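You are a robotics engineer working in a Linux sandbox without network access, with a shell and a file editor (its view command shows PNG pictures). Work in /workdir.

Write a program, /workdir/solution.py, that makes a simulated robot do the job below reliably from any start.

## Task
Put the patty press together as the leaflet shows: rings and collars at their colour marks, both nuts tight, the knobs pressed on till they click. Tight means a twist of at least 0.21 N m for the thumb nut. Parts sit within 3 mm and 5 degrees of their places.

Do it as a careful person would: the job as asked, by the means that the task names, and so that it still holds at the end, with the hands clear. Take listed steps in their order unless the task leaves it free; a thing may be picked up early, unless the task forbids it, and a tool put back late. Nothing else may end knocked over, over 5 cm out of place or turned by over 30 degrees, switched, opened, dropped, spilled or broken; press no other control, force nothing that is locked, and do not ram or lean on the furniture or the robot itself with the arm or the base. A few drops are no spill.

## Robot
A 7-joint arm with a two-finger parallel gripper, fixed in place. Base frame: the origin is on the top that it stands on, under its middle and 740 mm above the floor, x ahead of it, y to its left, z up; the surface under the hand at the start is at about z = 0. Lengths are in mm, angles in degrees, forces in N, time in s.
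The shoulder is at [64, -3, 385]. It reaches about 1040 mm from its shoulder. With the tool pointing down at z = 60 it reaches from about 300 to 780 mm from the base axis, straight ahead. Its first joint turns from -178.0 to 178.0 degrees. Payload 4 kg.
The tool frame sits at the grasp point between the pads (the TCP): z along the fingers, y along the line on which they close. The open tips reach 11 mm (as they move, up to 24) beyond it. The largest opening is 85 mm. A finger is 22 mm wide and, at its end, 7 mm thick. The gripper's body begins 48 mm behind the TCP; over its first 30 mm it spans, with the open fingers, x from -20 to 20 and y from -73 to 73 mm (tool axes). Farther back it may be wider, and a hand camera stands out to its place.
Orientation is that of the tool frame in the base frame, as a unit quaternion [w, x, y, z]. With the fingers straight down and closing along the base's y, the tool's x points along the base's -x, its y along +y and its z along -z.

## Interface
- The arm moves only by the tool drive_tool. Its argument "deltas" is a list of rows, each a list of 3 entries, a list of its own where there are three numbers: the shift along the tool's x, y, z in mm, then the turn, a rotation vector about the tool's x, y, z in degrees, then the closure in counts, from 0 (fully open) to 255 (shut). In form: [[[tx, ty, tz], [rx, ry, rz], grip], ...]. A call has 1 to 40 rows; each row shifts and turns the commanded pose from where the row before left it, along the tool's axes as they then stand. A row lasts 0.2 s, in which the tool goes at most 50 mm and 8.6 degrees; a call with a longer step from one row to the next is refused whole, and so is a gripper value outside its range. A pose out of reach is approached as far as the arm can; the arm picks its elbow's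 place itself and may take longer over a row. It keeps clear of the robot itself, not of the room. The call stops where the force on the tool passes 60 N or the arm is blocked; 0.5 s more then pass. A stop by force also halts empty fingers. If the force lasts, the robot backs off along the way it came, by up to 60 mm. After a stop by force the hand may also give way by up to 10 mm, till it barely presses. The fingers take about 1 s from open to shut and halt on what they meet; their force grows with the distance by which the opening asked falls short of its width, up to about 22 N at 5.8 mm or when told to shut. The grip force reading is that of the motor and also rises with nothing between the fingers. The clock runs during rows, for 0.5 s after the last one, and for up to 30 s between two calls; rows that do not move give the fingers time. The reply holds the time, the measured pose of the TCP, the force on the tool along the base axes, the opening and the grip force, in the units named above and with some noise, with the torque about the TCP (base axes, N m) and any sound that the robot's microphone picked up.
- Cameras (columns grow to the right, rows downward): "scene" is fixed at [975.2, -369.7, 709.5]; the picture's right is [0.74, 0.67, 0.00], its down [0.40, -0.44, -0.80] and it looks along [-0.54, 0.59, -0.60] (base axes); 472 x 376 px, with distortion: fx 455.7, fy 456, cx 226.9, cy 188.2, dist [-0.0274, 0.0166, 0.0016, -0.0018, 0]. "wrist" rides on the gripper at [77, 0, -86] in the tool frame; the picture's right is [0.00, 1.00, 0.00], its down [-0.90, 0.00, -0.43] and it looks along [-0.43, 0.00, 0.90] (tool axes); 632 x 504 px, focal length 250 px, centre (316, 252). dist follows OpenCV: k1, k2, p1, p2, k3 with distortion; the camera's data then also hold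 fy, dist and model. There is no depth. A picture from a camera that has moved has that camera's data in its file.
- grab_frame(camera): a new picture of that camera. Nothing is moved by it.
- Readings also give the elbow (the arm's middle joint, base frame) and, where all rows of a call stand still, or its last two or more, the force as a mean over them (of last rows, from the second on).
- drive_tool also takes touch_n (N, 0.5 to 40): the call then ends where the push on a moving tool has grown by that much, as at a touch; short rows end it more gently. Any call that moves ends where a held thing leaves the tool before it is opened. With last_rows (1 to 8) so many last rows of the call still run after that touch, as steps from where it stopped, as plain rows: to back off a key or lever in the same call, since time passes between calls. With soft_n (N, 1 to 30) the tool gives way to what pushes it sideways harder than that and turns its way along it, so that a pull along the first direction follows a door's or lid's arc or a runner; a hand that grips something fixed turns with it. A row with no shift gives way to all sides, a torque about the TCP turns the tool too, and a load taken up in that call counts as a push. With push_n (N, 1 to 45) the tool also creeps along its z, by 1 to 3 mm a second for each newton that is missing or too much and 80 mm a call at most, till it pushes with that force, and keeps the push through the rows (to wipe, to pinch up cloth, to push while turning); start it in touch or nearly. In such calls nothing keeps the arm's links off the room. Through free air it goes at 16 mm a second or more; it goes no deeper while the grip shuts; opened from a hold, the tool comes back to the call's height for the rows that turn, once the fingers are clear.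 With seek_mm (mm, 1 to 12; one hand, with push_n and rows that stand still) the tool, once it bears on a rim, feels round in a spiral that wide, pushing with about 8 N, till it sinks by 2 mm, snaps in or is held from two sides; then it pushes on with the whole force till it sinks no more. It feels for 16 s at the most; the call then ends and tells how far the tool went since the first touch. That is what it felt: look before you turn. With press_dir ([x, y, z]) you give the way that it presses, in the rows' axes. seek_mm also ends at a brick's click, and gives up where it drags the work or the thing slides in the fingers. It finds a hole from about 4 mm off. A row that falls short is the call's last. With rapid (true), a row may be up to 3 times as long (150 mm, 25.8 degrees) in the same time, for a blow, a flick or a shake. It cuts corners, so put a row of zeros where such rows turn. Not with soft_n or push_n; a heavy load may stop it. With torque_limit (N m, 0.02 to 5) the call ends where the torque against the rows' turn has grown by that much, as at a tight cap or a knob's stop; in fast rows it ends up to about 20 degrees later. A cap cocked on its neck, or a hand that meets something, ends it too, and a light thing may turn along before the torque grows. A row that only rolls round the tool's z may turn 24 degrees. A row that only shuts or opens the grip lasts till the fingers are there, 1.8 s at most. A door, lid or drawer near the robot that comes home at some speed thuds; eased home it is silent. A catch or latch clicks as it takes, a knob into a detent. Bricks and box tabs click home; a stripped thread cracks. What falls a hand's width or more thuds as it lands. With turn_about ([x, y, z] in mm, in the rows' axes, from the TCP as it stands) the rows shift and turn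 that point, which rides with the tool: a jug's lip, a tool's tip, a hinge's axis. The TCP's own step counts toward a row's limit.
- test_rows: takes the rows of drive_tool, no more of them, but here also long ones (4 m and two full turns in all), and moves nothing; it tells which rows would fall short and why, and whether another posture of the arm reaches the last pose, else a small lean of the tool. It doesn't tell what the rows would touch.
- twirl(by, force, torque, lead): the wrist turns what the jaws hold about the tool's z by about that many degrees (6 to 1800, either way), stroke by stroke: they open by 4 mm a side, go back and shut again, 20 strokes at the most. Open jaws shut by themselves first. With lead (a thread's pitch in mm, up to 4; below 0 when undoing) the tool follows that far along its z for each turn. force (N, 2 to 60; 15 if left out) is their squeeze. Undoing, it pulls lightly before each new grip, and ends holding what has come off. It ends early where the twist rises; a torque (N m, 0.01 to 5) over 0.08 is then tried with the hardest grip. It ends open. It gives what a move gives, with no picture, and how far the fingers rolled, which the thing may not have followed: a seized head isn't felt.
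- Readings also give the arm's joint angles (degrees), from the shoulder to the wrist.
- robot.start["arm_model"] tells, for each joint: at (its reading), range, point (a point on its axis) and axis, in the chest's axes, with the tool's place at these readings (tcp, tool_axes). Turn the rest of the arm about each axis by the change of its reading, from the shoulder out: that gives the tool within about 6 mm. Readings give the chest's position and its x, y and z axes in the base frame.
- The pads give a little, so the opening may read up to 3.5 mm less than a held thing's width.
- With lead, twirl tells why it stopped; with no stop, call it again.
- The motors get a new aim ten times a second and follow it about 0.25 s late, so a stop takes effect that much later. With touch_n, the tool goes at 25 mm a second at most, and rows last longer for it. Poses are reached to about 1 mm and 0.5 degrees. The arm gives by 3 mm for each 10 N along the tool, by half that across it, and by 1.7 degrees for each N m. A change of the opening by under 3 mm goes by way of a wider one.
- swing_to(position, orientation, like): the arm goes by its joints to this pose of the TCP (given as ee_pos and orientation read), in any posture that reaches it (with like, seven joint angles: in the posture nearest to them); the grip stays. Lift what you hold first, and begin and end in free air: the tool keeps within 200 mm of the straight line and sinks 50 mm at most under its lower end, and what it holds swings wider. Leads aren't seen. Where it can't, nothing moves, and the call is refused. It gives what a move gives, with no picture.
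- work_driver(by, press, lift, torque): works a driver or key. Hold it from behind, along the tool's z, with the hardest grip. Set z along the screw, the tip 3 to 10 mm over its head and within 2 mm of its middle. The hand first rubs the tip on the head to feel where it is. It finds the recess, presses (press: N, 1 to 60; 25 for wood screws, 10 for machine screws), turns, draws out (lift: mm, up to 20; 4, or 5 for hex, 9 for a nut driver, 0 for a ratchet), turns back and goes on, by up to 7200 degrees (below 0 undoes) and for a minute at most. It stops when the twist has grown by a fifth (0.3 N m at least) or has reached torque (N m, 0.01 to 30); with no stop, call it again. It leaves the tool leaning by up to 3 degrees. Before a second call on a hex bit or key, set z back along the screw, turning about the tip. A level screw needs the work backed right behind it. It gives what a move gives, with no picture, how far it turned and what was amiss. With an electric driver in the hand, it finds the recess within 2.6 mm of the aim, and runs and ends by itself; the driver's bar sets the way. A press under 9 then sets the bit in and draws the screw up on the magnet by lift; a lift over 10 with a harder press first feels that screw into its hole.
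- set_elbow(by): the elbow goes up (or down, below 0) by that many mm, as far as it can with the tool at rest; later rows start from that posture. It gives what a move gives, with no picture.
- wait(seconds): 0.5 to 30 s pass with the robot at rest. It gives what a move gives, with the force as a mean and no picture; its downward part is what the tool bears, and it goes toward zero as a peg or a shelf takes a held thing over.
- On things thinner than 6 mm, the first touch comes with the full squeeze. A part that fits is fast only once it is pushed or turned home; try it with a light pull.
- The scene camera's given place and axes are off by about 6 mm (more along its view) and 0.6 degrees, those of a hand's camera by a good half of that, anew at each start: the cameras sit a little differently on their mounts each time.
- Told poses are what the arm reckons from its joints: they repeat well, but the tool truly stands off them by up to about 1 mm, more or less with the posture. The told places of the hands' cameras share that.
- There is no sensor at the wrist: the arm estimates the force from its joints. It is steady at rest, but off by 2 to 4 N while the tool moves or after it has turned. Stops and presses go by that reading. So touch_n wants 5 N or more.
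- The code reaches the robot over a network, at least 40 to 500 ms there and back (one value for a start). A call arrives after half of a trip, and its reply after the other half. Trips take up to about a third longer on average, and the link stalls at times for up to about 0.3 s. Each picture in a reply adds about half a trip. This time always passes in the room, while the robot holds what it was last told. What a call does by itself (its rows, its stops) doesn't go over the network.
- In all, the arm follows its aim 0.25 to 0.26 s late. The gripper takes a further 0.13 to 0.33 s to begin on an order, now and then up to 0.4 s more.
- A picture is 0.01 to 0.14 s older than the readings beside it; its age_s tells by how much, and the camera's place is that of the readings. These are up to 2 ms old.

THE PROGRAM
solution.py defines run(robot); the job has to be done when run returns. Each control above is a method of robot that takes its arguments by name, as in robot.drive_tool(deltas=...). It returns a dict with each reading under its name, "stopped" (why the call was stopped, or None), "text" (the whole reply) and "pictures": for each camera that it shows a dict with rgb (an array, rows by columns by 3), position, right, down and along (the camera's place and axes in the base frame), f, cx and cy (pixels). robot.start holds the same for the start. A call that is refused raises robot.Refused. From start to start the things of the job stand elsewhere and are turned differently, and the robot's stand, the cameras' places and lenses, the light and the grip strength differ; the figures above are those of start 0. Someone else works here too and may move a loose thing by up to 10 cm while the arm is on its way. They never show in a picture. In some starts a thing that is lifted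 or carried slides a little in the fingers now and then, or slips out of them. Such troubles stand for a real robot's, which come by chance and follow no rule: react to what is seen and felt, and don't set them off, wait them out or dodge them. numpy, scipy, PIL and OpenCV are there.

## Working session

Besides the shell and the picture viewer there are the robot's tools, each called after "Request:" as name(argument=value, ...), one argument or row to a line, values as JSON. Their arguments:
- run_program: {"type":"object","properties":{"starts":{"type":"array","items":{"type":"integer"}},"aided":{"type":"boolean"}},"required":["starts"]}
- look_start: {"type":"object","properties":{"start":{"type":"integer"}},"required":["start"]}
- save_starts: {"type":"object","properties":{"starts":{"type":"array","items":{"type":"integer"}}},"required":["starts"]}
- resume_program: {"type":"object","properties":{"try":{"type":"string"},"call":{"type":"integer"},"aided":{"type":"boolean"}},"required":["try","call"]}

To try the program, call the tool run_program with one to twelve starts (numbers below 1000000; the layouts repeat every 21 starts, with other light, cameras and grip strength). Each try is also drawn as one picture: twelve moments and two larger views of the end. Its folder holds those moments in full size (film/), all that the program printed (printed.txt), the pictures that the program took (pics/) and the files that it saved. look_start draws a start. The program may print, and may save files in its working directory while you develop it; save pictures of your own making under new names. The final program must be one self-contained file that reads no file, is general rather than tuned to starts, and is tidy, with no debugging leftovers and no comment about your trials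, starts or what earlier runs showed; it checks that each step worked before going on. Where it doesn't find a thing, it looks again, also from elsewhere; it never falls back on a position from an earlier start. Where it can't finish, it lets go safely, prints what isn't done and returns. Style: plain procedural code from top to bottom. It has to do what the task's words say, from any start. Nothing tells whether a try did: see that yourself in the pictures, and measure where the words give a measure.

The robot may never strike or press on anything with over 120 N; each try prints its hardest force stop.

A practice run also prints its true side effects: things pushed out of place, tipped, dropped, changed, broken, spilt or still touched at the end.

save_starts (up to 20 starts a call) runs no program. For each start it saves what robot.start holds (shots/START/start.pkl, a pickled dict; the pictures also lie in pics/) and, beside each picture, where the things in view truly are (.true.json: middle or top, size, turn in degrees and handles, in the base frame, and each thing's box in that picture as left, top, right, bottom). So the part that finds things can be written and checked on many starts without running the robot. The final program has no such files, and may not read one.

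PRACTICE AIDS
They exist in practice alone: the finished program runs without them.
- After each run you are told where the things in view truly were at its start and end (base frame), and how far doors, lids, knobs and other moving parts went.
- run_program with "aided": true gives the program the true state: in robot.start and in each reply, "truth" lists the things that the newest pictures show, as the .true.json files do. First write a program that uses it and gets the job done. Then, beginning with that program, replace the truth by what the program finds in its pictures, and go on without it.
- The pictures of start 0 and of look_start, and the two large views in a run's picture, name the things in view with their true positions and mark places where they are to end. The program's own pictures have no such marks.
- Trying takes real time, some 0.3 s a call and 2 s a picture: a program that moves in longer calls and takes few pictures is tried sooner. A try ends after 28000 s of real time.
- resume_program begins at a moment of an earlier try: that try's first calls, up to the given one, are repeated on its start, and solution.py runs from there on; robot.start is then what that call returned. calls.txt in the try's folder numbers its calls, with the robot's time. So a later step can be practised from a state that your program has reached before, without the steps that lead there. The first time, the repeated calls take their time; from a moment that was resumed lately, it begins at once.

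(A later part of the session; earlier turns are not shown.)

```bash
cd /workdir && cat src/1_head.py src/2_vision.py
```

```text
"""Puts the patty press together in the leaflet's order.

Every part is found by fitting its outline to pictures of the wrist camera.
Lengths are in mm and angles in degrees. A pose is a pair: a place and a 3 x 3
matrix of axes. A part's place is the middle of its foot; its z axis points up
when it stands as it does in the press.
"""
from functools import lru_cache
from itertools import permutations, product
from types import SimpleNamespace

import cv2
import numpy as np
from scipy.spatial import ConvexHull, cKDTree
from scipy.spatial.transform import Rotation

UP = np.array([0.0, 0.0, 1.0])
LEVEL = np.eye(3)

# Round parts: outer wall as (radius, height) from the foot up, radius of the
# bore, circles that show as edges, and circles that show only on the outline.
SHAPES = {
    "disc": dict(wall=[(23, 0), (23, 10), (22.3, 11)], bore=0,
                 rims=[(23, 0.3), (23, 10.2), (4, 0)], soft=[]),
    "ring": dict(wall=[(27.9, 0), (27.9, 32)], bore=23.9,
                 rims=[(27.8, 0.2), (27.8, 31.8), (23.9, 0.2), (23.9, 31.8)], soft=[]),
    "plunger": dict(wall=[(23, 0), (23, 10), (5, 10), (5, 81), (3.2, 84)], bore=0,
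                    rims=[(22.9, 0.3), (22.9, 9.8), (5, 10), (3.2, 84)], soft=[(5, 81)]),
    "sleeve": dict(wall=[(10, 0), (10, 58)], bore=4.5,
                   rims=[(10, 0), (10, 58), (4.5, 0.3), (4.5, 57.7)], soft=[]),
    "collar": dict(wall=[(11, 0), (11, 14)], bore=5.6,
                   rims=[(10.9, 0.2), (10.9, 13.8), (5.6, 0.3), (5.6, 13.7)], soft=[]),
    "nut": dict(wall=[(7.7, 0), (7.7, 6), (14.5, 6), (14.5, 15.3), (7.7, 16)], bore=4.2,
                rims=[(14.4, 15.4), (7.7, 16), (4.2, 15.7), (7.7, 0), (4.2, 0.3)], soft=[(14.5, 6)]),
    "knob": dict(wall=[(9.2, 0), (9.2, 10), (15.2, 13.5), (15.2, 21.5), (13.6, 23.5), (7, 25), (0.1, 25.3)], bore=0,
                 rims=[(5, 0), (13.6, 23.5)], soft=[(9.2, 0), (15.2, 13.5), (15.2, 21.5), (7, 25)]),
}
BRIDGE_SIZE = (135, 16, 10)
BRIDGE_HOLES = [(-120, 5), (-68, 6), (0, 6), (68, 6), (120, 5)]
BASE_SIZE = (134, 54.1, 14)
STATIONS = (-68, 0, 68)
POSTS = (-120, 120)
POST_TOP = 97
MARK_Y, MARK_SIZE = -44.2, (22.85, 6.5)
MARK_COLOURS = ("red", "yellow", "green")
BOARD_TOP = 8
LYING_TILT = dict(disc=90, ring=90, plunger=103, sleeve=90, collar=90, nut=90, knob=66)
SYMMETRIC = ("ring", "sleeve", "collar", "bridge")

# A plunger differs from a disc by its stem alone, a nut from a knob by its brass core.
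LOOKALIKES = dict(disc="plunger", knob="nut")

# Kind, colour and number of the parts, in the order in which they are best told apart.
PARTS = ([("bridge", "black", 1)] + [("ring", colour, 1) for colour in MARK_COLOURS]
         + [("plunger", "pale", 3), ("disc", "pale", 3), ("sleeve", "pale", 2), ("nut", "black", 2), ("knob", "black", 3)]
         + [("collar", colour, 1) for colour in MARK_COLOURS])

state = SimpleNamespace()


# ---------------------------------------------------------------- geometry

def unit(v):
    return v / (np.linalg.norm(v, axis=-1, keepdims=True) + 1e-12)


def length(v):
    return np.linalg.norm(v, axis=-1)


def dot(a, b):
    return (a * b).sum(-1)


def turn(vector):
    """The matrix of a rotation vector given in degrees."""
    return cv2.Rodrigues(np.radians(np.asarray(vector, float)))[0]


def turn_vector(axes):
    return np.degrees(Rotation.from_matrix(axes).as_rotvec())


def angle_about(a, b, axis):
    return np.degrees(np.arctan2(dot(np.cross(a, b), axis), dot(a, b)))


def angle_between(a, b):
    return np.degrees(np.arccos(np.clip(dot(a, b), -1, 1)))


def heading_of(v):
    return np.degrees(np.arctan2(v[..., 1], v[..., 0]))


def turn_onto(a, b):
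    """The least rotation that takes direction a to direction b."""
    return turn(unit(np.cross(a, b + [1e-7, 2e-7, 0])) * angle_between(a, b))


def to_world(pose, points):
    return np.asarray(points) @ pose[1].T + pose[0]


def to_local(pose, points):
    return (np.asarray(points) - pose[0]) @ pose[1]


def compose(outer, inner):
    return to_world(outer, inner[0]), outer[1] @ inner[1]


def invert(pose):
    return -pose[0] @ pose[1], pose[1].T


def grid(*ranges):
    return np.stack(np.meshgrid(*ranges, indexing="ij"), -1).reshape(-1, len(ranges)).astype(float)


def box_points(low, high, spacing):
    """Points all over the surface of a box."""
    points = grid(*[np.linspace(a, b, int((b - a) / spacing) + 2) for a, b in zip(low, high)])
    return points[(np.isclose(points, low) | np.isclose(points, high)).any(1)]


def circle(radius, height, spacing, x=0.0):
    """Rows of point and tangent round a level circle."""
    a = np.linspace(0, 2 * np.pi, max(12, int(2 * np.pi * radius / spacing)), endpoint=False)
    return np.c_[x + radius * np.cos(a), radius * np.sin(a), height + 0 * a, -np.sin(a), np.cos(a), 0 * a]


def segment(a, b, spacing):
    """Rows of point and tangent along a straight edge, short of its ends."""
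    a, b = np.array(a, float), np.array(b, float)
    count = max(1, round(length(b - a) / spacing))
    return np.c_[a + (np.arange(count)[:, None] + 0.5) / count * (b - a), np.tile(unit(b - a), (count, 1))]


# ---------------------------------------------------------------- shapes of the parts

def height_of(kind):
    return BRIDGE_SIZE[2] if kind == "bridge" else BASE_SIZE[2] if kind == "base" else SHAPES[kind]["wall"][-1][1]


def radius_of(kind):
    return BRIDGE_SIZE[1] if kind == "bridge" else max(r for r, _ in SHAPES[kind]["wall"])


def middle_of(kind, pose):
    return to_world(pose, UP * height_of(kind) / 2)


@lru_cache(None)
def surface(kind, spacing=4.0):
    """Points all over a part, in its own axes."""
    if kind in SHAPES:
        shape = SHAPES[kind]
        path = [(shape["bore"], 0)] + shape["wall"] + [(shape["bore"], height_of(kind))]
        rows = np.vstack([segment((*a, 0), (*b, 0), spacing) for a, b in zip(path, path[1:])])
        return np.vstack([circle(r, h, spacing)[:, :3] for r, h in rows[:, :2]])
    x, y, z = BRIDGE_SIZE if kind == "bridge" else BASE_SIZE
    boxes = [((-x, -y, 0), (x, y, z))]
    if kind == "base":
        boxes += [((p - 4, -4, z), (p + 4, 4, POST_TOP)) for p in POSTS]
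        boxes += [((p - 3, -3, z), (p + 3, 3, z + 7)) for p in STATIONS]
    return np.vstack([box_points(low, high, spacing) for low, high in boxes])


def runs_through(kind, points, rays):
    """Whether the rays from these points pass through a round part."""
    shape = SHAPES[kind]
    radii, heights = np.array(shape["wall"], float).T
    probe = points[:, None] + rays[:, None] * np.geomspace(1, 85, 36)[:, None]
    r, h = np.hypot(probe[..., 0], probe[..., 1]), probe[..., 2]
    solid = (r < np.interp(h, heights, radii) - 0.25) & (r >= shape["bore"] * 1.04)
    return (solid & (h > 0.35) & (h < heights[-1] - 0.35)).any(1)


@lru_cache(None)
def round_model(kind, elevation, distance):
    """Edges and surface points of a round part that show to an eye in its x-z plane."""
    shape = SHAPES[kind]
    eye = distance * np.array([np.cos(np.radians(elevation)), 0, np.sin(np.radians(elevation))])
    spacing = 1.8 + radius_of(kind) / 16
    edges = [circle(r, h, spacing) for r, h in shape["rims"]]
    outline = [circle(r, h, spacing) for r, h in shape["soft"]]
    for (r0, h0), (r1, h1) in zip(shape["wall"], shape["wall"][1:]):
        if h1 - h0 > 1:
            c = (r0 + (r1 - r0) / (h1 - h0) * (eye[2] - h0)) / max(eye[0], 1e-3)
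            for s in (np.sqrt(1 - c * c), -np.sqrt(1 - c * c)) if abs(c) < 1 else ():
                edges.append(segment((r0 * c, r0 * s, h0), (r1 * c, r1 * s, h1), spacing * distance / eye[0]))
    edges += [rows[~runs_through(kind, rows[:, :3], unit(rows[:, :3] - eye))] for rows in outline]
    edges = np.vstack(edges)
    skin = surface(kind, 2 * spacing)
    skin = skin[~runs_through(kind, skin, unit(eye - skin)) & runs_through(kind, skin, unit(skin - eye))]
    return edges[~runs_through(kind, edges[:, :3], unit(eye - edges[:, :3]))], skin[::1 + len(skin) // 40]


def bridge_model(eye):
    x, y, top = BRIDGE_SIZE
    near, far = (top, 0) if eye[2] > top / 2 else (0, top)
    edges = [circle(r, near, 2.5, at) for at, r in BRIDGE_HOLES]
    for s in (-1, 1):
        edges += [segment((-x, s * y, z), (x, s * y, z), 7) for z in (near, far) if z == near or s * eye[1] > y]
        edges += [segment((s * x, -y, z), (s * x, y, z), 3) for z in (near, far) if z == near or s * eye[0] > x]
    return np.vstack(edges), grid(np.linspace(-130, 130, 14), (-10, 10), [near])


def base_model(eye):
    x, y, top = BASE_SIZE
    a, b = MARK_SIZE
    edges = []
    for s in (-1, 1):
        edges += [segment((4 - x, s * y, top), (x - 4, s * y, top), 7),
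                  segment((s * x, 4 - y, top), (s * x, y - 4, top), 5)]
        for at in STATIONS:
            edges += [segment((at - a + 4, MARK_Y + s * b, top), (at + a - 4, MARK_Y + s * b, top), 3),
                      segment((at + s * a, MARK_Y - 3, top), (at + s * a, MARK_Y + 3, top), 1)]
        for at in POSTS:
            foot = np.array([at, 0, 0]) + 3.9 * s * unit(np.cross(UP, eye - [at, 0, 0]))
            edges.append(segment(foot + 20 * UP, foot + 92 * UP, 6))
    return np.vstack(edges), grid(STATIONS, [MARK_Y], [top])


def model(kind, pose, eye):
    """Edge points, their tangents and surface points of a part as an eye sees them."""
    eye = to_local(pose, eye)
    if kind in SHAPES:
        elevation = 2 * round(np.degrees(np.arctan2(eye[2], np.hypot(eye[0], eye[1]))) / 2)
        edges, skin = round_model(kind, elevation, 1.4 ** round(np.log(length(eye)) / np.log(1.4)))
        pose = pose[0], pose[1] @ turn(UP * heading_of(eye))
    else:
        edges, skin = bridge_model(eye) if kind == "bridge" else base_model(eye)
    return to_world(pose, edges[:, :3]), edges[:, 3:] @ pose[1].T, to_world(pose, skin)


# ---------------------------------------------------------------- shape of the robot

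STAND = np.array([[-90.0, -140.0, 66.0], [120.0, 216.0, 101.0]])
POLE, POLE_RADIUS = np.array([-51.0, 166.0]), 31
SHOULDER = np.array([60.0, 0.0, 384.8])
UPPER_ARM, FOREARM, HAND = 420.8, 314.4, 309.5
CAMERA_MOUNT = np.array([76.6, 0.0, -86.6]), Rotation.from_euler("xz", [-25.47, 90], degrees=True).as_matrix()

# The first joint ends short of the pole, so that the arm never has to pass it.
JOINT_RANGE = np.array([[-150, 0, -175, 8, -175, -117, -175], [112, 126, 175, 149, 175, 117, 175]])
SWIVELS, WRIST_SIDES = grid(np.arange(-100, 101, 10), (1, -1)).T


def tip_depth(opening):
    """How far the finger tips reach beyond the TCP."""
    return np.sqrt(57.15 ** 2 - (opening / 2 - 5.5) ** 2) - 32.55


def hand_boxes(opening):
    """The hand as boxes in the tool's axes; the first seven are fingers and palm."""
    gap, tip = opening / 2, tip_depth(opening)
    boxes = []
    for x, thick, back, front in ((11, 7.5, 12, 0), (11, 15, 40, 12), (18, 32, 66, 40)):
        boxes += [((-x, gap, tip - back), (x, gap + thick, tip - front)),
                  ((-x, -gap - thick, tip - back), (x, -gap, tip - front))]
    span = 62 + opening / 7
    return np.array(boxes + [((-20, -span, -100), (20, span, -48)), ((-46, -46, -300), (46, 46, -78)),
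                             ((40, -19, -118), (97, 19, -76)), ((35, -50, -170), (78, 50, -130)),
                             ((-63, -22, -138), (-35, 22, -82))], float)


@lru_cache(None)
def hand_points(opening, spacing):
    """Points all over the hand, closest together at the finger tips."""
    return np.vstack([box_points(low, high, spacing * (1 + max(0, -high[2]) / 20)) for low, high in hand_boxes(opening)])


def carried(poses, points):
    """Where points that ride with the tool are at each of many poses."""
    return points @ np.swapaxes(poses[1], -1, -2) + poses[0][..., None, :]


def pointing_down(heading):
    """The axes of a tool that points down, with its camera looking along the heading."""
    return turn(UP * heading) * [-1, 1, -1]


def stand_gap(points):
    """How far points are from the robot's plate and from the pole on it, which has a flange."""
    plate = length(points - np.clip(points, *STAND))
    pole = length(points[..., :2] - POLE) - np.interp(points[..., 2], (60, 95, 115, 140), (0, 49, 49, POLE_RADIUS))
    return np.minimum(plate, pole)


def pole_gap(elbow, wrist):
    along = np.linspace(0, 1, 10)[:, None]
    elbow, wrist = elbow[..., None, :2], wrist[..., None, :2]
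    links = np.concatenate([elbow + (SHOULDER[:2] - elbow) * along, elbow + (wrist - elbow) * along], -2)
    return length(links - POLE).min(-1)


def arm_at(joints):
    """The elbow, the wrist and the tool's pose for rows of joint angles."""
    upper = Rotation.from_euler("ZY", joints[:, :2], degrees=True)
    fore = upper * Rotation.from_euler("ZY", joints[:, 2:4] * [-1, 1], degrees=True)
    hand = fore * Rotation.from_euler("ZYZ", joints[:, 4:] * [-1, 1, -1], degrees=True)
    elbow = SHOULDER + upper.apply(UP * UPPER_ARM)
    wrist = elbow + fore.apply(UP * FOREARM)
    return elbow, wrist, (wrist + hand.apply(UP * HAND), hand.as_matrix() * [-1, -1, 1])


def postures(poses):
    """The joint angles of every posture that reaches each pose, and how strained it is."""
    z, y = poses[1][..., None, :, 2], poses[1][..., None, :, 1]
    wrist = poses[0][..., None, :] - HAND * z - SHOULDER
    reach, out = length(wrist)[..., None], unit(wrist)
    along = (reach ** 2 + UPPER_ARM ** 2 - FOREARM ** 2) / (2 * reach)
    above, swivel = unit(UP - out * out[..., 2:]), np.radians(SWIVELS)[:, None]
    aside = np.cos(swivel) * above + np.sin(swivel) * np.cross(out, above)
    elbow = along * out + np.sqrt(np.maximum(UPPER_ARM ** 2 - along ** 2, 1)) * aside
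    upper, fore = unit(elbow), unit(wrist - elbow)
    lift, bend = unit(np.cross(UP, upper)), np.cross(aside, out)
    nod = unit(np.cross(fore, z) + 1e-6 * bend) * WRIST_SIDES[:, None]
    joints = np.stack([heading_of(upper), angle_between(UP, upper), -angle_about(lift, bend, upper),
                       angle_about(upper, fore, bend), -angle_about(bend, nod, fore),
                       angle_about(fore, z, nod), -angle_about(nod, -y, z)], -1)
    room = np.minimum(joints - JOINT_RANGE[0], JOINT_RANGE[1] - joints)
    gap = pole_gap(elbow + SHOULDER, wrist + SHOULDER)
    strain = ((SWIVELS / 30) ** 2 + (joints[..., 4] / 110) ** 2 + np.maximum(122 - gap, 0) ** 2 / 200
              + (np.maximum([25, 12, 25, 25, 25, 25, 25] - room, 0) ** 2).sum(-1) / 200)
    return joints, np.where((room.min(-1) > 5) & (gap > 94), strain, np.inf)


# ---------------------------------------------------------------- pictures

def camera_axes(picture):
    u, _, v = np.linalg.svd(np.array([picture["right"], picture["down"], picture["along"]], float).T)
    return u @ v


def colour_masks(rgb):
    """Which pixels have which of the parts' colours, with the colour cast taken out."""
    sample = rgb[::4, ::4].reshape(-1, 3)
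    grey = sample[(sample.min(1) > 0.72 * sample.max(1)) & (sample.min(1) > 60) & (sample.max(1) < 245)]
    white = np.median(grey, 0) if len(grey) > 100 else np.full(3, 150, np.float32)
    r, g, b = np.moveaxis((rgb + 4) / (white + 4), -1, 0)
    most, least = np.maximum(np.maximum(r, g), b), np.minimum(np.minimum(r, g), b)
    masks = dict(red=(r > 1.45 * g) & (r > 1.4 * b) & (g - b < 0.35 * (r - b)),
                 yellow=(r > 1.35 * b) & (g - b > 0.45 * (r - b)) & (g < 1.12 * r),
                 green=(g > 1.2 * r) & (g > 1.1 * b),
                 blue=(b > 1.35 * r) & (b > 1.08 * g) & (b - r > 0.1),
                 black=(most < 0.75) & (most - least < 0.16),
                 pale=(most > 0.3) & (least > 0.7 * most))
    masks["black"] |= cv2.dilate(masks["black"].astype(np.uint8), np.ones((7, 7))).astype(bool) & masks["yellow"]
    return {name: mask.astype(np.uint8) for name, mask in masks.items()}


def edge_field(smooth):
    """Edge direction at twice its angle, with a strength that levels off at 1,
    and the squared contrast of an edge that just stands out from the grain."""
    gx, gy = cv2.Scharr(smooth, -1, 1, 0) / 32, cv2.Scharr(smooth, -1, 0, 1) / 32
    field = np.dstack([(gx * gx - gy * gy).sum(2), 2 * (gx * gy).sum(2)])
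    power = (gx * gx + gy * gy).sum(2)
    faint = 7 + 3 * np.median(power)
    floor = 1.3 * faint + 0.15 * cv2.dilate(power, np.ones((5, 5)))
    return cv2.GaussianBlur(field / (power + floor)[..., None], (0, 0), 0.8), faint


def make_view(picture, tool=None, opening=85.0):
    """A picture made ready for measuring. A wrist picture comes with the tool's pose."""
    smooth = cv2.GaussianBlur(np.asarray(picture["rgb"], np.float32), (0, 0), 0.6)
    view = SimpleNamespace(smooth=smooth, colours=colour_masks(smooth), tool=tool,
                           told=(np.array(picture["position"], float), camera_axes(picture)),
                           focal=picture["f"], centre=np.array([picture["cx"], picture["cy"]], float),
                           clear=np.zeros(smooth.shape[:2], np.uint8))
    view.field, view.faint = edge_field(smooth)
    view.clear[4:-4, 4:-4] = 1
    if tool is None:
        return view
    return hiding(view, [to_world(tool, grid(*box.T)) for box in hand_boxes(opening)[:7]])


def camera_of(view):
    return view.told if view.tool is None else compose(view.tool, state.mount)


def project(view, points):
    local = to_local(camera_of(view), points)
    return local[..., :2] / np.maximum(local[..., 2:], 1) * view.focal + view.centre


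def rays_of(view, pixels):
    flat = (np.asarray(pixels, float) - view.centre) / view.focal
    return np.concatenate([flat, np.ones_like(flat[..., :1])], -1) @ camera_of(view)[1].T


def on_level(view, pixels, z):
    eye, rays = camera_of(view)[0], rays_of(view, pixels)
    return eye + rays * (z - eye[2]) / np.minimum(rays[..., 2:], -1e-3)


def sample(image, pixels, how=cv2.INTER_LINEAR):
    """The image's values at any array of pixels; zero outside it."""
    count = pixels.size // 2
    padded = np.zeros((count // 256 + 1, 256, 2), np.float32)
    padded.reshape(-1, 2)[:count] = pixels.reshape(-1, 2)
    values = cv2.remap(image, padded, None, how).reshape((-1,) + image.shape[2:])
    return values[:count].reshape(pixels.shape[:-1] + image.shape[2:])


def shows(view, points):
    return sample(view.clear, project(view, points), cv2.INTER_NEAREST) > 0


def hiding(view, bodies):
    """The view without the pixels that these convex bodies cover."""
    clear = view.clear.copy()
    for points in bodies:
        hull = cv2.convexHull(np.clip(project(view, points), -3000, 3000).astype(np.int32))
        cv2.fillConvexPoly(clear, hull, 0)
        cv2.polylines(clear, [hull], True, 0, 3)
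    return SimpleNamespace(**{**vars(view), "clear": clear})


# ---------------------------------------------------------------- fitting outlines

def outline_pixels(view, points, tangents):
    pixels = project(view, points)
    along = unit(project(view, points + 0.1 * tangents) - pixels)
    return pixels, np.stack([-along[..., 1], along[..., 0]], -1)


def nearest_edges(view, kind, pose, reach):
    """For each edge point that shows: the point, how its picture moves across the edge for
    each mm that it moves, the offset in pixels to the nearest like edge, and that edge's weight."""
    eye, axes = camera_of(view)
    points, tangents, _ = model(kind, pose, eye)
    keep = shows(view, points)
    points = points[keep]
    if not len(points):
        return points, points, np.zeros(0), np.zeros(0)
    pixels, normals = outline_pixels(view, points, tangents[keep])
    steps = np.arange(-reach - 1.5, reach + 1.6, 0.5)
    line = pixels[:, None] + steps[:, None] * normals[:, None]
    side = (normals[:, ::-1] * [1, -1])[:, None]
    left, mid, right = (sample(view.smooth, line + s * side, cv2.INTER_CUBIC) for s in (-1, 0, 1))
    profile = (left + 2 * mid + right) / 4
    across = length(profile[:, 2:] - profile[:, :-2])
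    a, b, c = across[:, :-2], across[:, 1:-1], across[:, 2:]
    peak = (b > a) & (b >= c) & (b > length(right - left)[:, 2:-2] * 0.9)
    weight = peak * b * b / (b * b + view.faint + 0.1 * b.max(1, keepdims=True) ** 2)
    offset = steps[2:-2] + 0.25 * (a - c) / np.minimum(a - 2 * b + c, -1e-6) * peak
    best = np.arange(len(points)), (weight * np.exp(-0.7 * (offset / reach) ** 2)).argmax(1)
    local = to_local((eye, axes), points)
    slope = np.c_[normals, -dot(normals, local[:, :2]) / local[:, 2]] * view.focal / local[:, 2:]
    return points, slope @ axes.T, offset[best], weight[best]


def robust_solve(matrix, offsets, weights, scale, prior, pull):
    """Least squares that discounts outliers; prior is the weight that draws the step to pull."""
    step = np.zeros(matrix.shape[1])
    for width in (3, 1.5, 1, 1):
        w = weights / (1 + ((offsets - matrix @ step) / (width * scale)) ** 2) ** 2
        step = np.linalg.solve(matrix.T @ (matrix * w[:, None]) + np.diag(prior),
                               matrix.T @ (w * offsets) + prior * pull)
    return step


def nudged(pose, pivot, step):
    """The pose shifted by step[:3] and turned about the pivot by step[3:]."""
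    rotation = turn(step[3:])
    return pivot + step[:3] + rotation @ (pose[0] - pivot), rotation @ pose[1]


def motion_rows(points, slopes, pivot):
    return np.c_[slopes, np.radians(np.cross(points - pivot, slopes))]


def fit(views, kind, pose, freedom, reaches=(4, 3, 2, 1.5), frame=LEVEL, pivot=None):
    """Draws a part's outline onto the edges in the views. freedom says how far it is
    likely to be off along and about the axes of frame."""
    prior = 1 / np.maximum(np.array(freedom, float), 1e-3) ** 2
    basis = np.kron(np.eye(2), frame)
    total = np.zeros(6)
    for reach in reaches:
        about = middle_of(kind, pose) if pivot is None else pivot
        points, slopes, offsets, weights = map(np.concatenate, zip(*[nearest_edges(v, kind, pose, reach) for v in views]))
        step = robust_solve(motion_rows(points, slopes, about) @ basis, offsets, weights, reach / 2, prior, -total)
        pose, total = nudged(pose, about, basis @ step), total + step
    return pose


def support(views, kind, colour, pose):
    """How well the views bear out that the part is at this pose, from 0 to 1.
    A stem, a brass core and the bridge's holes have to show on their own."""
    edge = tint = count = 0.0
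    cores = []
    for view in views:
        points, _, offsets, weights = nearest_edges(view, kind, pose, 1.5)
        every, _, skin = model(kind, pose, camera_of(view)[0])
        skin = skin[shows(view, skin)]
        if len(points) and (len(skin) or not colour):
            share, hits = len(points) / len(every), weights * np.exp(-(offsets / 1.1) ** 2)
            edge += share * hits.mean()
            tint += share * (np.mean(sample(view.colours[colour], project(view, skin))) if colour else 1)
            count += share
            core = hits[length(to_local(pose, points) * [kind in SHAPES, 1, 0]) < 8]
            cores += [core.mean()] if len(core) > len(every) / 8 else []
    edge /= max(count, 0.3)
    if kind in ("bridge", *LOOKALIKES.values()):
        edge = min(edge, 1.05 * np.mean(sorted(cores)[len(cores) // 2:] or [0]))
    return edge * np.interp(tint / max(count, 1e-6), (0.6, 0.93) if kind == "sleeve" else (0, 0.75), (0, 1))


def shifted_pixels(pixels, moves):
    return (np.tile(moves.astype(np.float32), len(pixels)) + pixels.astype(np.float32).ravel()).reshape(len(moves), -1, 2)


def match(view, kind, colour, pose, shifts):
    """A quick score for the part at each of many small shifts from a pose."""
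    points, tangents, skin = model(kind, pose, camera_of(view)[0])
    thin = 1 + len(points) // 70
    pixels, n = outline_pixels(view, points[::thin], tangents[::thin])
    wanted = np.c_[n[:, 0] ** 2 - n[:, 1] ** 2, 2 * n[:, 0] * n[:, 1]].astype(np.float32)
    middle = middle_of(kind, pose)
    moves = project(view, middle + shifts) - project(view, middle)
    edge = sample(view.field, shifted_pixels(pixels, moves)).reshape(len(shifts), -1) @ wanted.ravel() / len(pixels)
    tint = sample(view.colours[colour] & view.clear, shifted_pixels(project(view, skin[::2]), moves)).mean(1)
    return edge * np.minimum(1, tint / 0.7)


def calibrate(views, things):
    """Finds how the wrist camera truly sits, from things seen in views from many sides.
    things lists (kind, pose, freedom); their bettered poses are returned."""
    poses = [pose for _, pose, _ in things]
    prior = 1 / np.maximum(np.concatenate([[3, 3, 3, 0.4, 0.4, 0.4]] + [f for _, _, f in things]), 1e-3) ** 2
    for reach in (7, 5, 4, 3, 2, 1.5, 1.5):
        rows = []
        for view, (k, (kind, _, _)) in product(views, enumerate(things)):
            eye, axes = camera_of(view)
            points, slopes, offsets, weights = nearest_edges(view, kind, poses[k], reach)
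            block = np.zeros((len(points), len(prior)))
            block[:, :6] = -motion_rows(points, slopes, eye) @ np.kron(np.eye(2), view.tool[1])
            block[:, 6 * k + 6:6 * k + 12] = motion_rows(points, slopes, poses[k][0])
            rows.append((block, offsets, weights))
        step = robust_solve(*map(np.concatenate, zip(*rows)), reach / 2, prior, 0)
        state.mount = nudged(state.mount, state.mount[0], step[:6])
        poses = [nudged(pose, pose[0], step[6 * k + 6:6 * k + 12]) for k, pose in enumerate(poses)]
    return poses
```

```bash
cd /workdir && cat src/3_room.py src/4_moving.py src/5_finding.py
```

```text
# ---------------------------------------------------------------- what is known of the room

CELL, MAP_CELLS, MAP_CORNER = 2.0, 850, np.array([-650.0, -850.0])
MARGINS = {2: 200.0, 4: 8.0, 8: 2.0, 16: 0.6}
TRAVEL_HEIGHT = 145


def cells_of(points):
    index = np.clip((points[..., :2] - MAP_CORNER) / CELL, 0, MAP_CELLS - 1).astype(int)
    return index[..., 0], index[..., 1]


def bodies(without=None):
    """Kind and pose of the base, of the parts on it and of the loose parts."""
    if state.base is None:
        return []
    return ([("base", state.base)]
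            + [(part.kind, compose(state.base, part.pose)) for part in state.fitted if part is not without]
            + [(part.kind, part.pose) for part in state.loose if part is not without])


def body_points(without=None, spacing=CELL):
    return np.vstack([to_world(pose, surface(kind, spacing)) for kind, pose in bodies(without)] + [UP])


def height_maps(without=None):
    """For each margin, the height below which something is within that margin."""
    heights = (state.board_votes > 0).astype(np.float32) * BOARD_TOP
    points = np.vstack([body_points(without), state.clutter])
    np.maximum.at(heights, cells_of(points), points[:, 2])
    return {margin: cv2.dilate(heights + (heights > BOARD_TOP) * np.float32(margin * 0.7),
                               cv2.getStructuringElement(cv2.MORPH_ELLIPSE, (margin + 1, margin + 1)))
            for margin in MARGINS}


def crowding(maps, points, under_plate=False):
    """A cost for bringing each set of points straight down to where they are."""
    cells = cells_of(points)
    depths = {margin: (maps[margin][cells] - points[..., 2]).max(-1) for margin in MARGINS}
    gap = stand_gap(points if under_plate else np.maximum(points, [-np.inf, -np.inf, STAND[1, 2]])).min(-1)
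    return (sum(cost * (depths[margin] > 0) * (1 + depths[margin] / 50) for margin, cost in MARGINS.items())
            + np.interp(gap, (3, 5, 10, 20), (200, 14, 4, 0)))


def overreach(points, border=45):
    """How far points are outside the area that the robot and the parts take up. A wall may be there."""
    known = [state.start, SHOULDER + [0, -80, 0], np.r_[POLE, 0]]
    extents = dict(base=grid(POSTS, (-50, 50), [0]), bridge=grid(POSTS, [0], [0]))
    for kind, pose in bodies():
        known += list(to_world(pose, extents.get(kind, [UP])))
    sides = ConvexHull(np.array(known + state.visited)[:, :2], qhull_options="QJ").equations
    return np.maximum((points[..., :2] @ sides[:, :2].T + sides[:, 2]).max(-1) - border, 0)


def hand_overreach(poses):
    corners = np.vstack([grid(*box.T) for box in hand_boxes(60)[6:]] + [circle(62, -HAND, 50)[:, :3]])
    return overreach(carried(poses, corners * [0.92, 0.92, 1])).max(-1)


def in_sight(maps, eyes, points):
    """Whether nothing tall stands between each eye and each point."""
    probes = points[:, None] + (eyes[..., None, None, :] - points[:, None]) * np.geomspace(0.07, 0.9, 14)[:, None]
    return ((maps[8][cells_of(probes)] < np.maximum(probes[..., 2], 60)) & (stand_gap(probes) > 5)).all(-1)


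def without_robot(view):
    """The view without the stand and its pole."""
    eye, axes = camera_of(view)
    pole = np.vstack([circle(POLE_RADIUS + 3, z, 20)[:, :3] for z in range(100, 700, 20)]) + np.r_[POLE, 0]
    ahead = [points[(points - eye) @ axes[:, 2] > 25] for points in (box_points(*STAND, 25), pole)]
    return hiding(view, [points for points in ahead if len(points)])


def stereo_points(views):
    """Points on whatever has texture, from two views side by side."""
    left, right = sorted(views, key=lambda view: dot(view.tool[0], views[0].tool[1][:, 1]))
    (eye, axes), other = camera_of(left), camera_of(right)[0]
    common = turn_onto(axes[:, 0], unit(other - eye)) @ axes
    rows, columns = left.clear.shape
    flat = (np.dstack(np.meshgrid(np.arange(columns), np.arange(rows))) - left.centre) / left.focal
    rays = np.dstack([flat, np.ones((rows, columns))]) @ common.T
    pixels = [project(view, camera_of(view)[0] + 100 * rays) for view in (left, right)]
    greys = [np.pad(sample(view.smooth.mean(2), p).astype(np.uint8), ((0, 0), (96, 0)))
             for view, p in zip((left, right), pixels)]
    matcher = cv2.StereoSGBM_create(0, 96, 5, 200, 1200, 1, 31, 15, 150, 1)
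    shift = matcher.compute(*greys)[:, 96:] / 16
    across, down = (np.abs(cv2.Sobel(greys[0], cv2.CV_32F, *order))[:, 96:] for order in ((1, 0), (0, 1)))
    good = (across > 28) & (across > 0.45 * down) & (shift > 14)
    points = eye + rays[good] * (left.focal * length(other - eye) / shift[good])[:, None]
    for view in (left, right):
        clear = cv2.erode(without_robot(view).clear, np.ones((13, 21)))
        points = points[sample(clear, project(view, points), cv2.INTER_NEAREST) > 0]
    return points


def note_room(left, right):
    """Adds the boards and the clutter that two views show to what is known."""
    points = stereo_points([left, right])
    points = points[(points[:, 2] > 28) & (points[:, 2] < 300) & (length(points[:, :2] - SHOULDER[:2]) > 200)]
    if len(points) > 12:
        points = points[cKDTree(points).query(points, [12])[0][:, 0] < 8]
        state.clutter = np.unique(np.vstack([state.clutter, np.round(points / 3) * 3]), axis=0)
    drop_parts_from_clutter()
    index = grid(*[np.arange(max(i - 170, 0), min(i + 170, MAP_CELLS)) for i in cells_of(left.tool[0])]).astype(int)
    spots = np.c_[MAP_CORNER + (index + 0.5) * CELL, np.full(len(index), BOARD_TOP)]
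    blue = sample(left.colours["blue"], project(left, spots), cv2.INTER_NEAREST)
    weight = shows(without_robot(left), spots) * (300 / length(spots - camera_of(left)[0])) ** 3
    state.board_votes[index[:, 0], index[:, 1]] += weight * (blue - 0.3)


def drop_parts_from_clutter():
    for kind, pose in bodies():
        gaps = cKDTree(to_world(pose, surface(kind, 8.0))[:, :2]).query(state.clutter[:, :2], distance_upper_bound=30)[0]
        state.clutter = state.clutter[gaps > (14 if kind in SHAPES else 22)]


# ---------------------------------------------------------------- moving

def note(reply):
    """Keeps the readings of a reply."""
    w, x, y, z = reply["orientation"]
    state.tool = np.array(reply["ee_pos"], float), Rotation.from_quat([x, y, z, w]).as_matrix()
    state.joints, state.opening = np.array(reply["joint angles"], float), reply["gripper_width"]
    state.heard += " " + str(reply.get("heard") or "")
    return reply


def counts_for(opening):
    return int(np.clip(round((85.5 - opening) / 0.336), 0, 255))


def raised(pose, by):
    return pose[0] + UP * np.asarray(by)[..., None], pose[1]


def drive(goal, step=30.0, **options):
    """Takes the tool straight to a pose. Returns whether it got there without a stop."""
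    start = state.aim
    shift, rotation = goal[0] - start[0], turn_vector(start[1].T @ goal[1])
    count = int(max(length(shift) / step, length(rotation) / 6)) + 1
    rows = [[(shift / count @ start[1] @ turn(rotation * k / count)).tolist(), (rotation / count).tolist(), state.grip]
            for k in range(count)]
    for first in range(0, count, 40):
        stopped = note(state.robot.drive_tool(deltas=rows[first:first + 40], **options))["stopped"]
        if stopped:
            break
    arrived = not stopped and length(state.tool[0] - goal[0]) < 4
    on_line = start[0] + unit(shift) * dot(state.tool[0] - start[0], unit(shift))
    if arrived:
        state.aim = goal
    elif length(rotation) < 1 and length(on_line - state.tool[0]) < 2:
        state.aim = on_line, goal[1]
    else:
        state.aim = state.tool
    return arrived


def set_opening(opening):
    """Opens or closes the fingers; 0 shuts them with their whole force."""
    state.grip = counts_for(opening) if opening else 255
    note(state.robot.drive_tool(deltas=[[[0, 0, 0], [0, 0, 0], state.grip]]))


def swing(joints):
    """Takes the arm by its joints to a posture. Returns whether it got there."""
    place, axes = (a[0] for a in arm_at(joints[None])[2])
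    x, y, z, w = Rotation.from_matrix(axes).as_quat().tolist()
    try:
        note(state.robot.swing_to(position=place.tolist(), orientation=[w, x, y, z], like=joints.tolist()))
    except state.robot.Refused:
        return False
    arrived = length(state.tool[0] - place) < 4 and length(turn_vector(state.tool[1].T @ axes)) < 2
    state.aim = (place, axes) if arrived else state.tool
    return arrived


def present_posture():
    joints = postures(state.aim)[0]
    return joints[length(joints - state.joints).argmin()]


def load_points(spacing):
    """Points on the hand and on what it holds, in the tool's axes."""
    points = hand_points(round(min(state.opening, 85)), spacing)
    return np.vstack([points, to_world(state.held.pose, surface(state.held.kind, 8.0))]) if state.held else points


def route_risk(maps, start, ways, goal):
    """A cost for what the arm comes near when it swings to a goal by way of each posture."""
    along = np.linspace(0, 1, 10)[:, None]
    corners = np.stack(np.broadcast_arrays(start, ways, goal), 1)[:, :, None]
    elbow, wrist, poses = arm_at((corners[:, :2] + np.diff(corners, axis=1) * along).reshape(-1, 7))
    points, places = carried(poses, load_points(12.0)), poses[0].reshape(-1, len(along), 3)
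    straight = places[:, :1] + (places[:, -1:] - places[:, :1]) * along
    dangers = np.stack([(maps[16][cells_of(points)] + 10 - points[..., 2]).max(-1), 120 - points[..., 2].min(-1),
                        2 * (117 - pole_gap(elbow, wrist)), 3 * (30 - stand_gap(points).min(-1)),
                        hand_overreach(poses) / 2 - 8, overreach(elbow) / 8, length(places - straight).ravel() - 170,
                        (straight[..., 2].min(1, keepdims=True) - places[..., 2]).ravel() - 35])
    dangers = np.clip(dangers, 0, 200).reshape(len(dangers), len(ways), -1)
    return (dangers.max(2) - dangers[..., [0, -1]].max(2)).sum(0)


def rise():
    """Lifts the hand and its load to where they can travel: straight up, once clear of the robot's plate."""
    tips = to_world(state.aim, UP * 18)
    out = way_out(tips, state.aim[1])
    if tips[2] < STAND[0, 2] and length(out) > 2:
        drive((state.aim[0] + UP * 15 + out, state.aim[1]), 10)
    lack = TRAVEL_HEIGHT - to_world(state.aim, load_points(12.0))[:, 2].min()
    return lack < 4 or drive(raised(state.aim, lack), 25)


def travel(goal):
    """Swings to a posture, by way of another one where that is safer. Returns whether it got there."""
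    maps = height_maps()
    for attempt in range(4):
        start = present_posture()
        legs = [goal]
        direct = route_risk(maps, start, (start + goal)[None] / 2, goal)[0]
        if attempt or direct > 3:
            ways = start + (goal - start) * state.random.uniform(0.25, 0.75, (150, 1))
            ways += state.random.normal(0, [9, 9, 12, 14, 12, 16, 35], (150, 7)) * state.random.uniform(0, 1.4, (150, 1))
            ways = np.clip(ways, JOINT_RANGE[0] + 8, JOINT_RANGE[1] - 8)
            detour = np.abs(ways - start).max(1) + np.abs(goal - ways).max(1) - np.abs(goal - start).max()
            costs = route_risk(maps, start, ways, goal) + detour / 15
            if attempt or costs.min() < direct - 1:
                legs.insert(0, ways[costs.argmin()])
        if all(swing(leg) for leg in legs):
            return True
        if state.held and not holding():
            break
    return False


def look():
    """A new view from the wrist camera."""
    picture = state.robot.grab_frame(camera="wrist")["pictures"]["wrist"]
    return make_view(picture, (state.tool[0], camera_axes(picture) @ CAMERA_MOUNT[1].T), state.opening)


# ---------------------------------------------------------------- finding the base

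def base_in(view):
    """The likeliest base in a view, from its row of marks: support, pose and the marks' colours."""
    spots = {}
    for colour in MARK_COLOURS:
        _, _, stats, centres = cv2.connectedComponentsWithStats(view.colours[colour] & view.clear)
        largest = [k for k in np.argsort(-stats[:, 4])[:25] if k and stats[k, 4] >= 10]
        spots[colour] = on_level(view, centres[largest], BASE_SIZE[2])
    found = [(0.0, None, None)]
    for order in permutations(MARK_COLOURS):
        for first, last in product(spots[order[0]], spots[order[2]]):
            middle = (first + last) / 2
            if abs(length(last - first) - 2 * STATIONS[2]) < 18 and (length(spots[order[1]] - middle) < 9).any():
                axes = turn(UP * heading_of(last - first))
                pose = middle - axes @ [0, MARK_Y, BASE_SIZE[2]], axes
                pose = fit([view], "base", pose, [6, 6, 0, 0, 0, 3], (6, 4, 3, 2))
                found.append((support([view], "base", None, pose), pose, order))
    return max(found, key=lambda entry: entry[0])


def look_twice():
    """Two views side by side, which also tell what stands in the room."""
    first = look()
    sides = state.aim[0] + np.outer([-40, 40], state.aim[1][:, 1]), np.stack([state.aim[1]] * 2)
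    joints, strain = postures(sides)
    cost = ((strain + length(joints - state.joints) / 2).min(1) + (hand_overreach(sides) / 15) ** 2
            + crowding(height_maps(), carried(sides, load_points(12.0))))
    drive((sides[0][cost.argmin()], state.aim[1]), 21)
    views = [first, look()]
    if length(views[1].tool[0] - first.tool[0]) > 25:
        note_room(*views)
    return views


def table_spots():
    spots = grid(np.arange(-600, 1000, 35), np.arange(-800, 800, 35), [BOARD_TOP])
    under_stand = ((spots > STAND[0] + 30) & (spots < STAND[1] - 30))[:, :2].all(1)
    return spots[(length(spots[:, :2] - SHOULDER[:2]) < 900) & ~under_stand]


def coverage(maps, tools, spots):
    """How well the wrist camera sees each spot from each pose of the tool, from 0 to 1."""
    eyes = carried(tools, state.mount[0][None])
    x, y, z = np.moveaxis((spots - eyes) @ tools[1] @ state.mount[1], -1, 0)
    framed = (np.abs(x) < 1.1 * z) & (y > -0.85 * z) & (y < np.where(np.abs(x) < 0.25 * z, 0.55, 0.12) * z)
    return framed * in_sight(maps, eyes[:, 0], spots) * np.clip((560 - length(spots - eyes)) / 200, 0, 1)


def best_lookout(centres, spread, looked_from):
    """The posture from which most shows of what is near these centres and has not been seen yet."""
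    maps, spots = height_maps(), table_spots()
    need = np.exp(-cKDTree(np.array(centres)[:, :2]).query(spots[:, :2])[0] / spread) * (maps[16][cells_of(spots)] < 125)
    if looked_from:
        need *= np.exp(-2 * coverage(maps, tuple(map(np.stack, zip(*looked_from))), spots).sum(0))
    spots = spots[state.random.choice(len(spots), 160, p=need / need.sum())]
    places = spots[state.random.integers(len(spots), size=4000)] + state.random.normal(0, 140, (4000, 3))
    places = places[np.argsort(overreach(places), kind="stable")[:500]]
    places[:, 2] = state.random.uniform(190, 290, len(places))
    leans = state.random.normal(0, 16, (len(places), 3)) * [1, 1, 0]
    tools = places, np.stack([turn(lean) @ pointing_down(state.random.uniform(0, 360)) for lean in leans])
    joints, strain = postures(tools)
    effort = strain + np.abs(joints - state.joints).max(-1) / 20
    risk = (hand_overreach(tools) / 8) ** 2 + 20 * crowding(maps, carried(raised(tools, -25), load_points(12.0)))
    best = ((coverage(maps, tools, spots).sum(1) + 0.01) / (14 + effort.min(1) + risk)).argmax()
    return joints[best, effort[best].argmin()]


def posture_for(pose):
    joints, strain = postures(pose)
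    effort = strain + np.abs(joints - state.joints).max(-1) / 100
    return joints[effort.argmin()] if np.isfinite(effort.min()) else None


def sight_base():
    """Looks for the base with both cameras, from one place after another."""
    looked_from = []
    for _ in range(10):
        for view in (look(), make_view(state.robot.grab_frame(camera="scene")["pictures"]["scene"])):
            score, pose, order = base_in(view)
            if score > 0.3:
                state.base, state.marks = pose, order
                return
        looked_from.append(state.tool)
        travel(best_lookout([state.start], 400, looked_from))
        state.visited.append(state.tool[0])
    raise RuntimeError("the base was not found")


def measure_base():
    """Looks at the base from all sides, which gives its pose and how the camera truly sits."""
    for _ in range(3):
        sight_base()
        inward = heading_of(SHOULDER - state.base[0])
        views = []
        for roll in np.array([135, 45, -45, -135]) * (1 if state.joints[6] > 0 else -1):
            above = state.base[0] + turn(UP * inward) @ [0, roll / 2.5, TRAVEL_HEIGHT + 15]
            posture = posture_for((above, pointing_down(inward + roll)))
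            if posture is not None and travel(posture):
                views += look_twice()
        score, pose, order = max([base_in(view) for view in views[::2]], key=lambda entry: entry[0], default=(0, 0, 0))
        if score > 0.25 and len(views) > 4:
            state.mount = CAMERA_MOUNT
            pose = fit(views, "base", pose, [9, 9, 0, 0, 0, 3], (12, 9, 7))
            state.base, state.marks = calibrate(views, [("base", pose, [9, 9, 0, 0, 0, 9])])[0], order
            if support(views, "base", None, state.base) > 0.5:
                return views
    raise RuntimeError("the base could not be measured")
```

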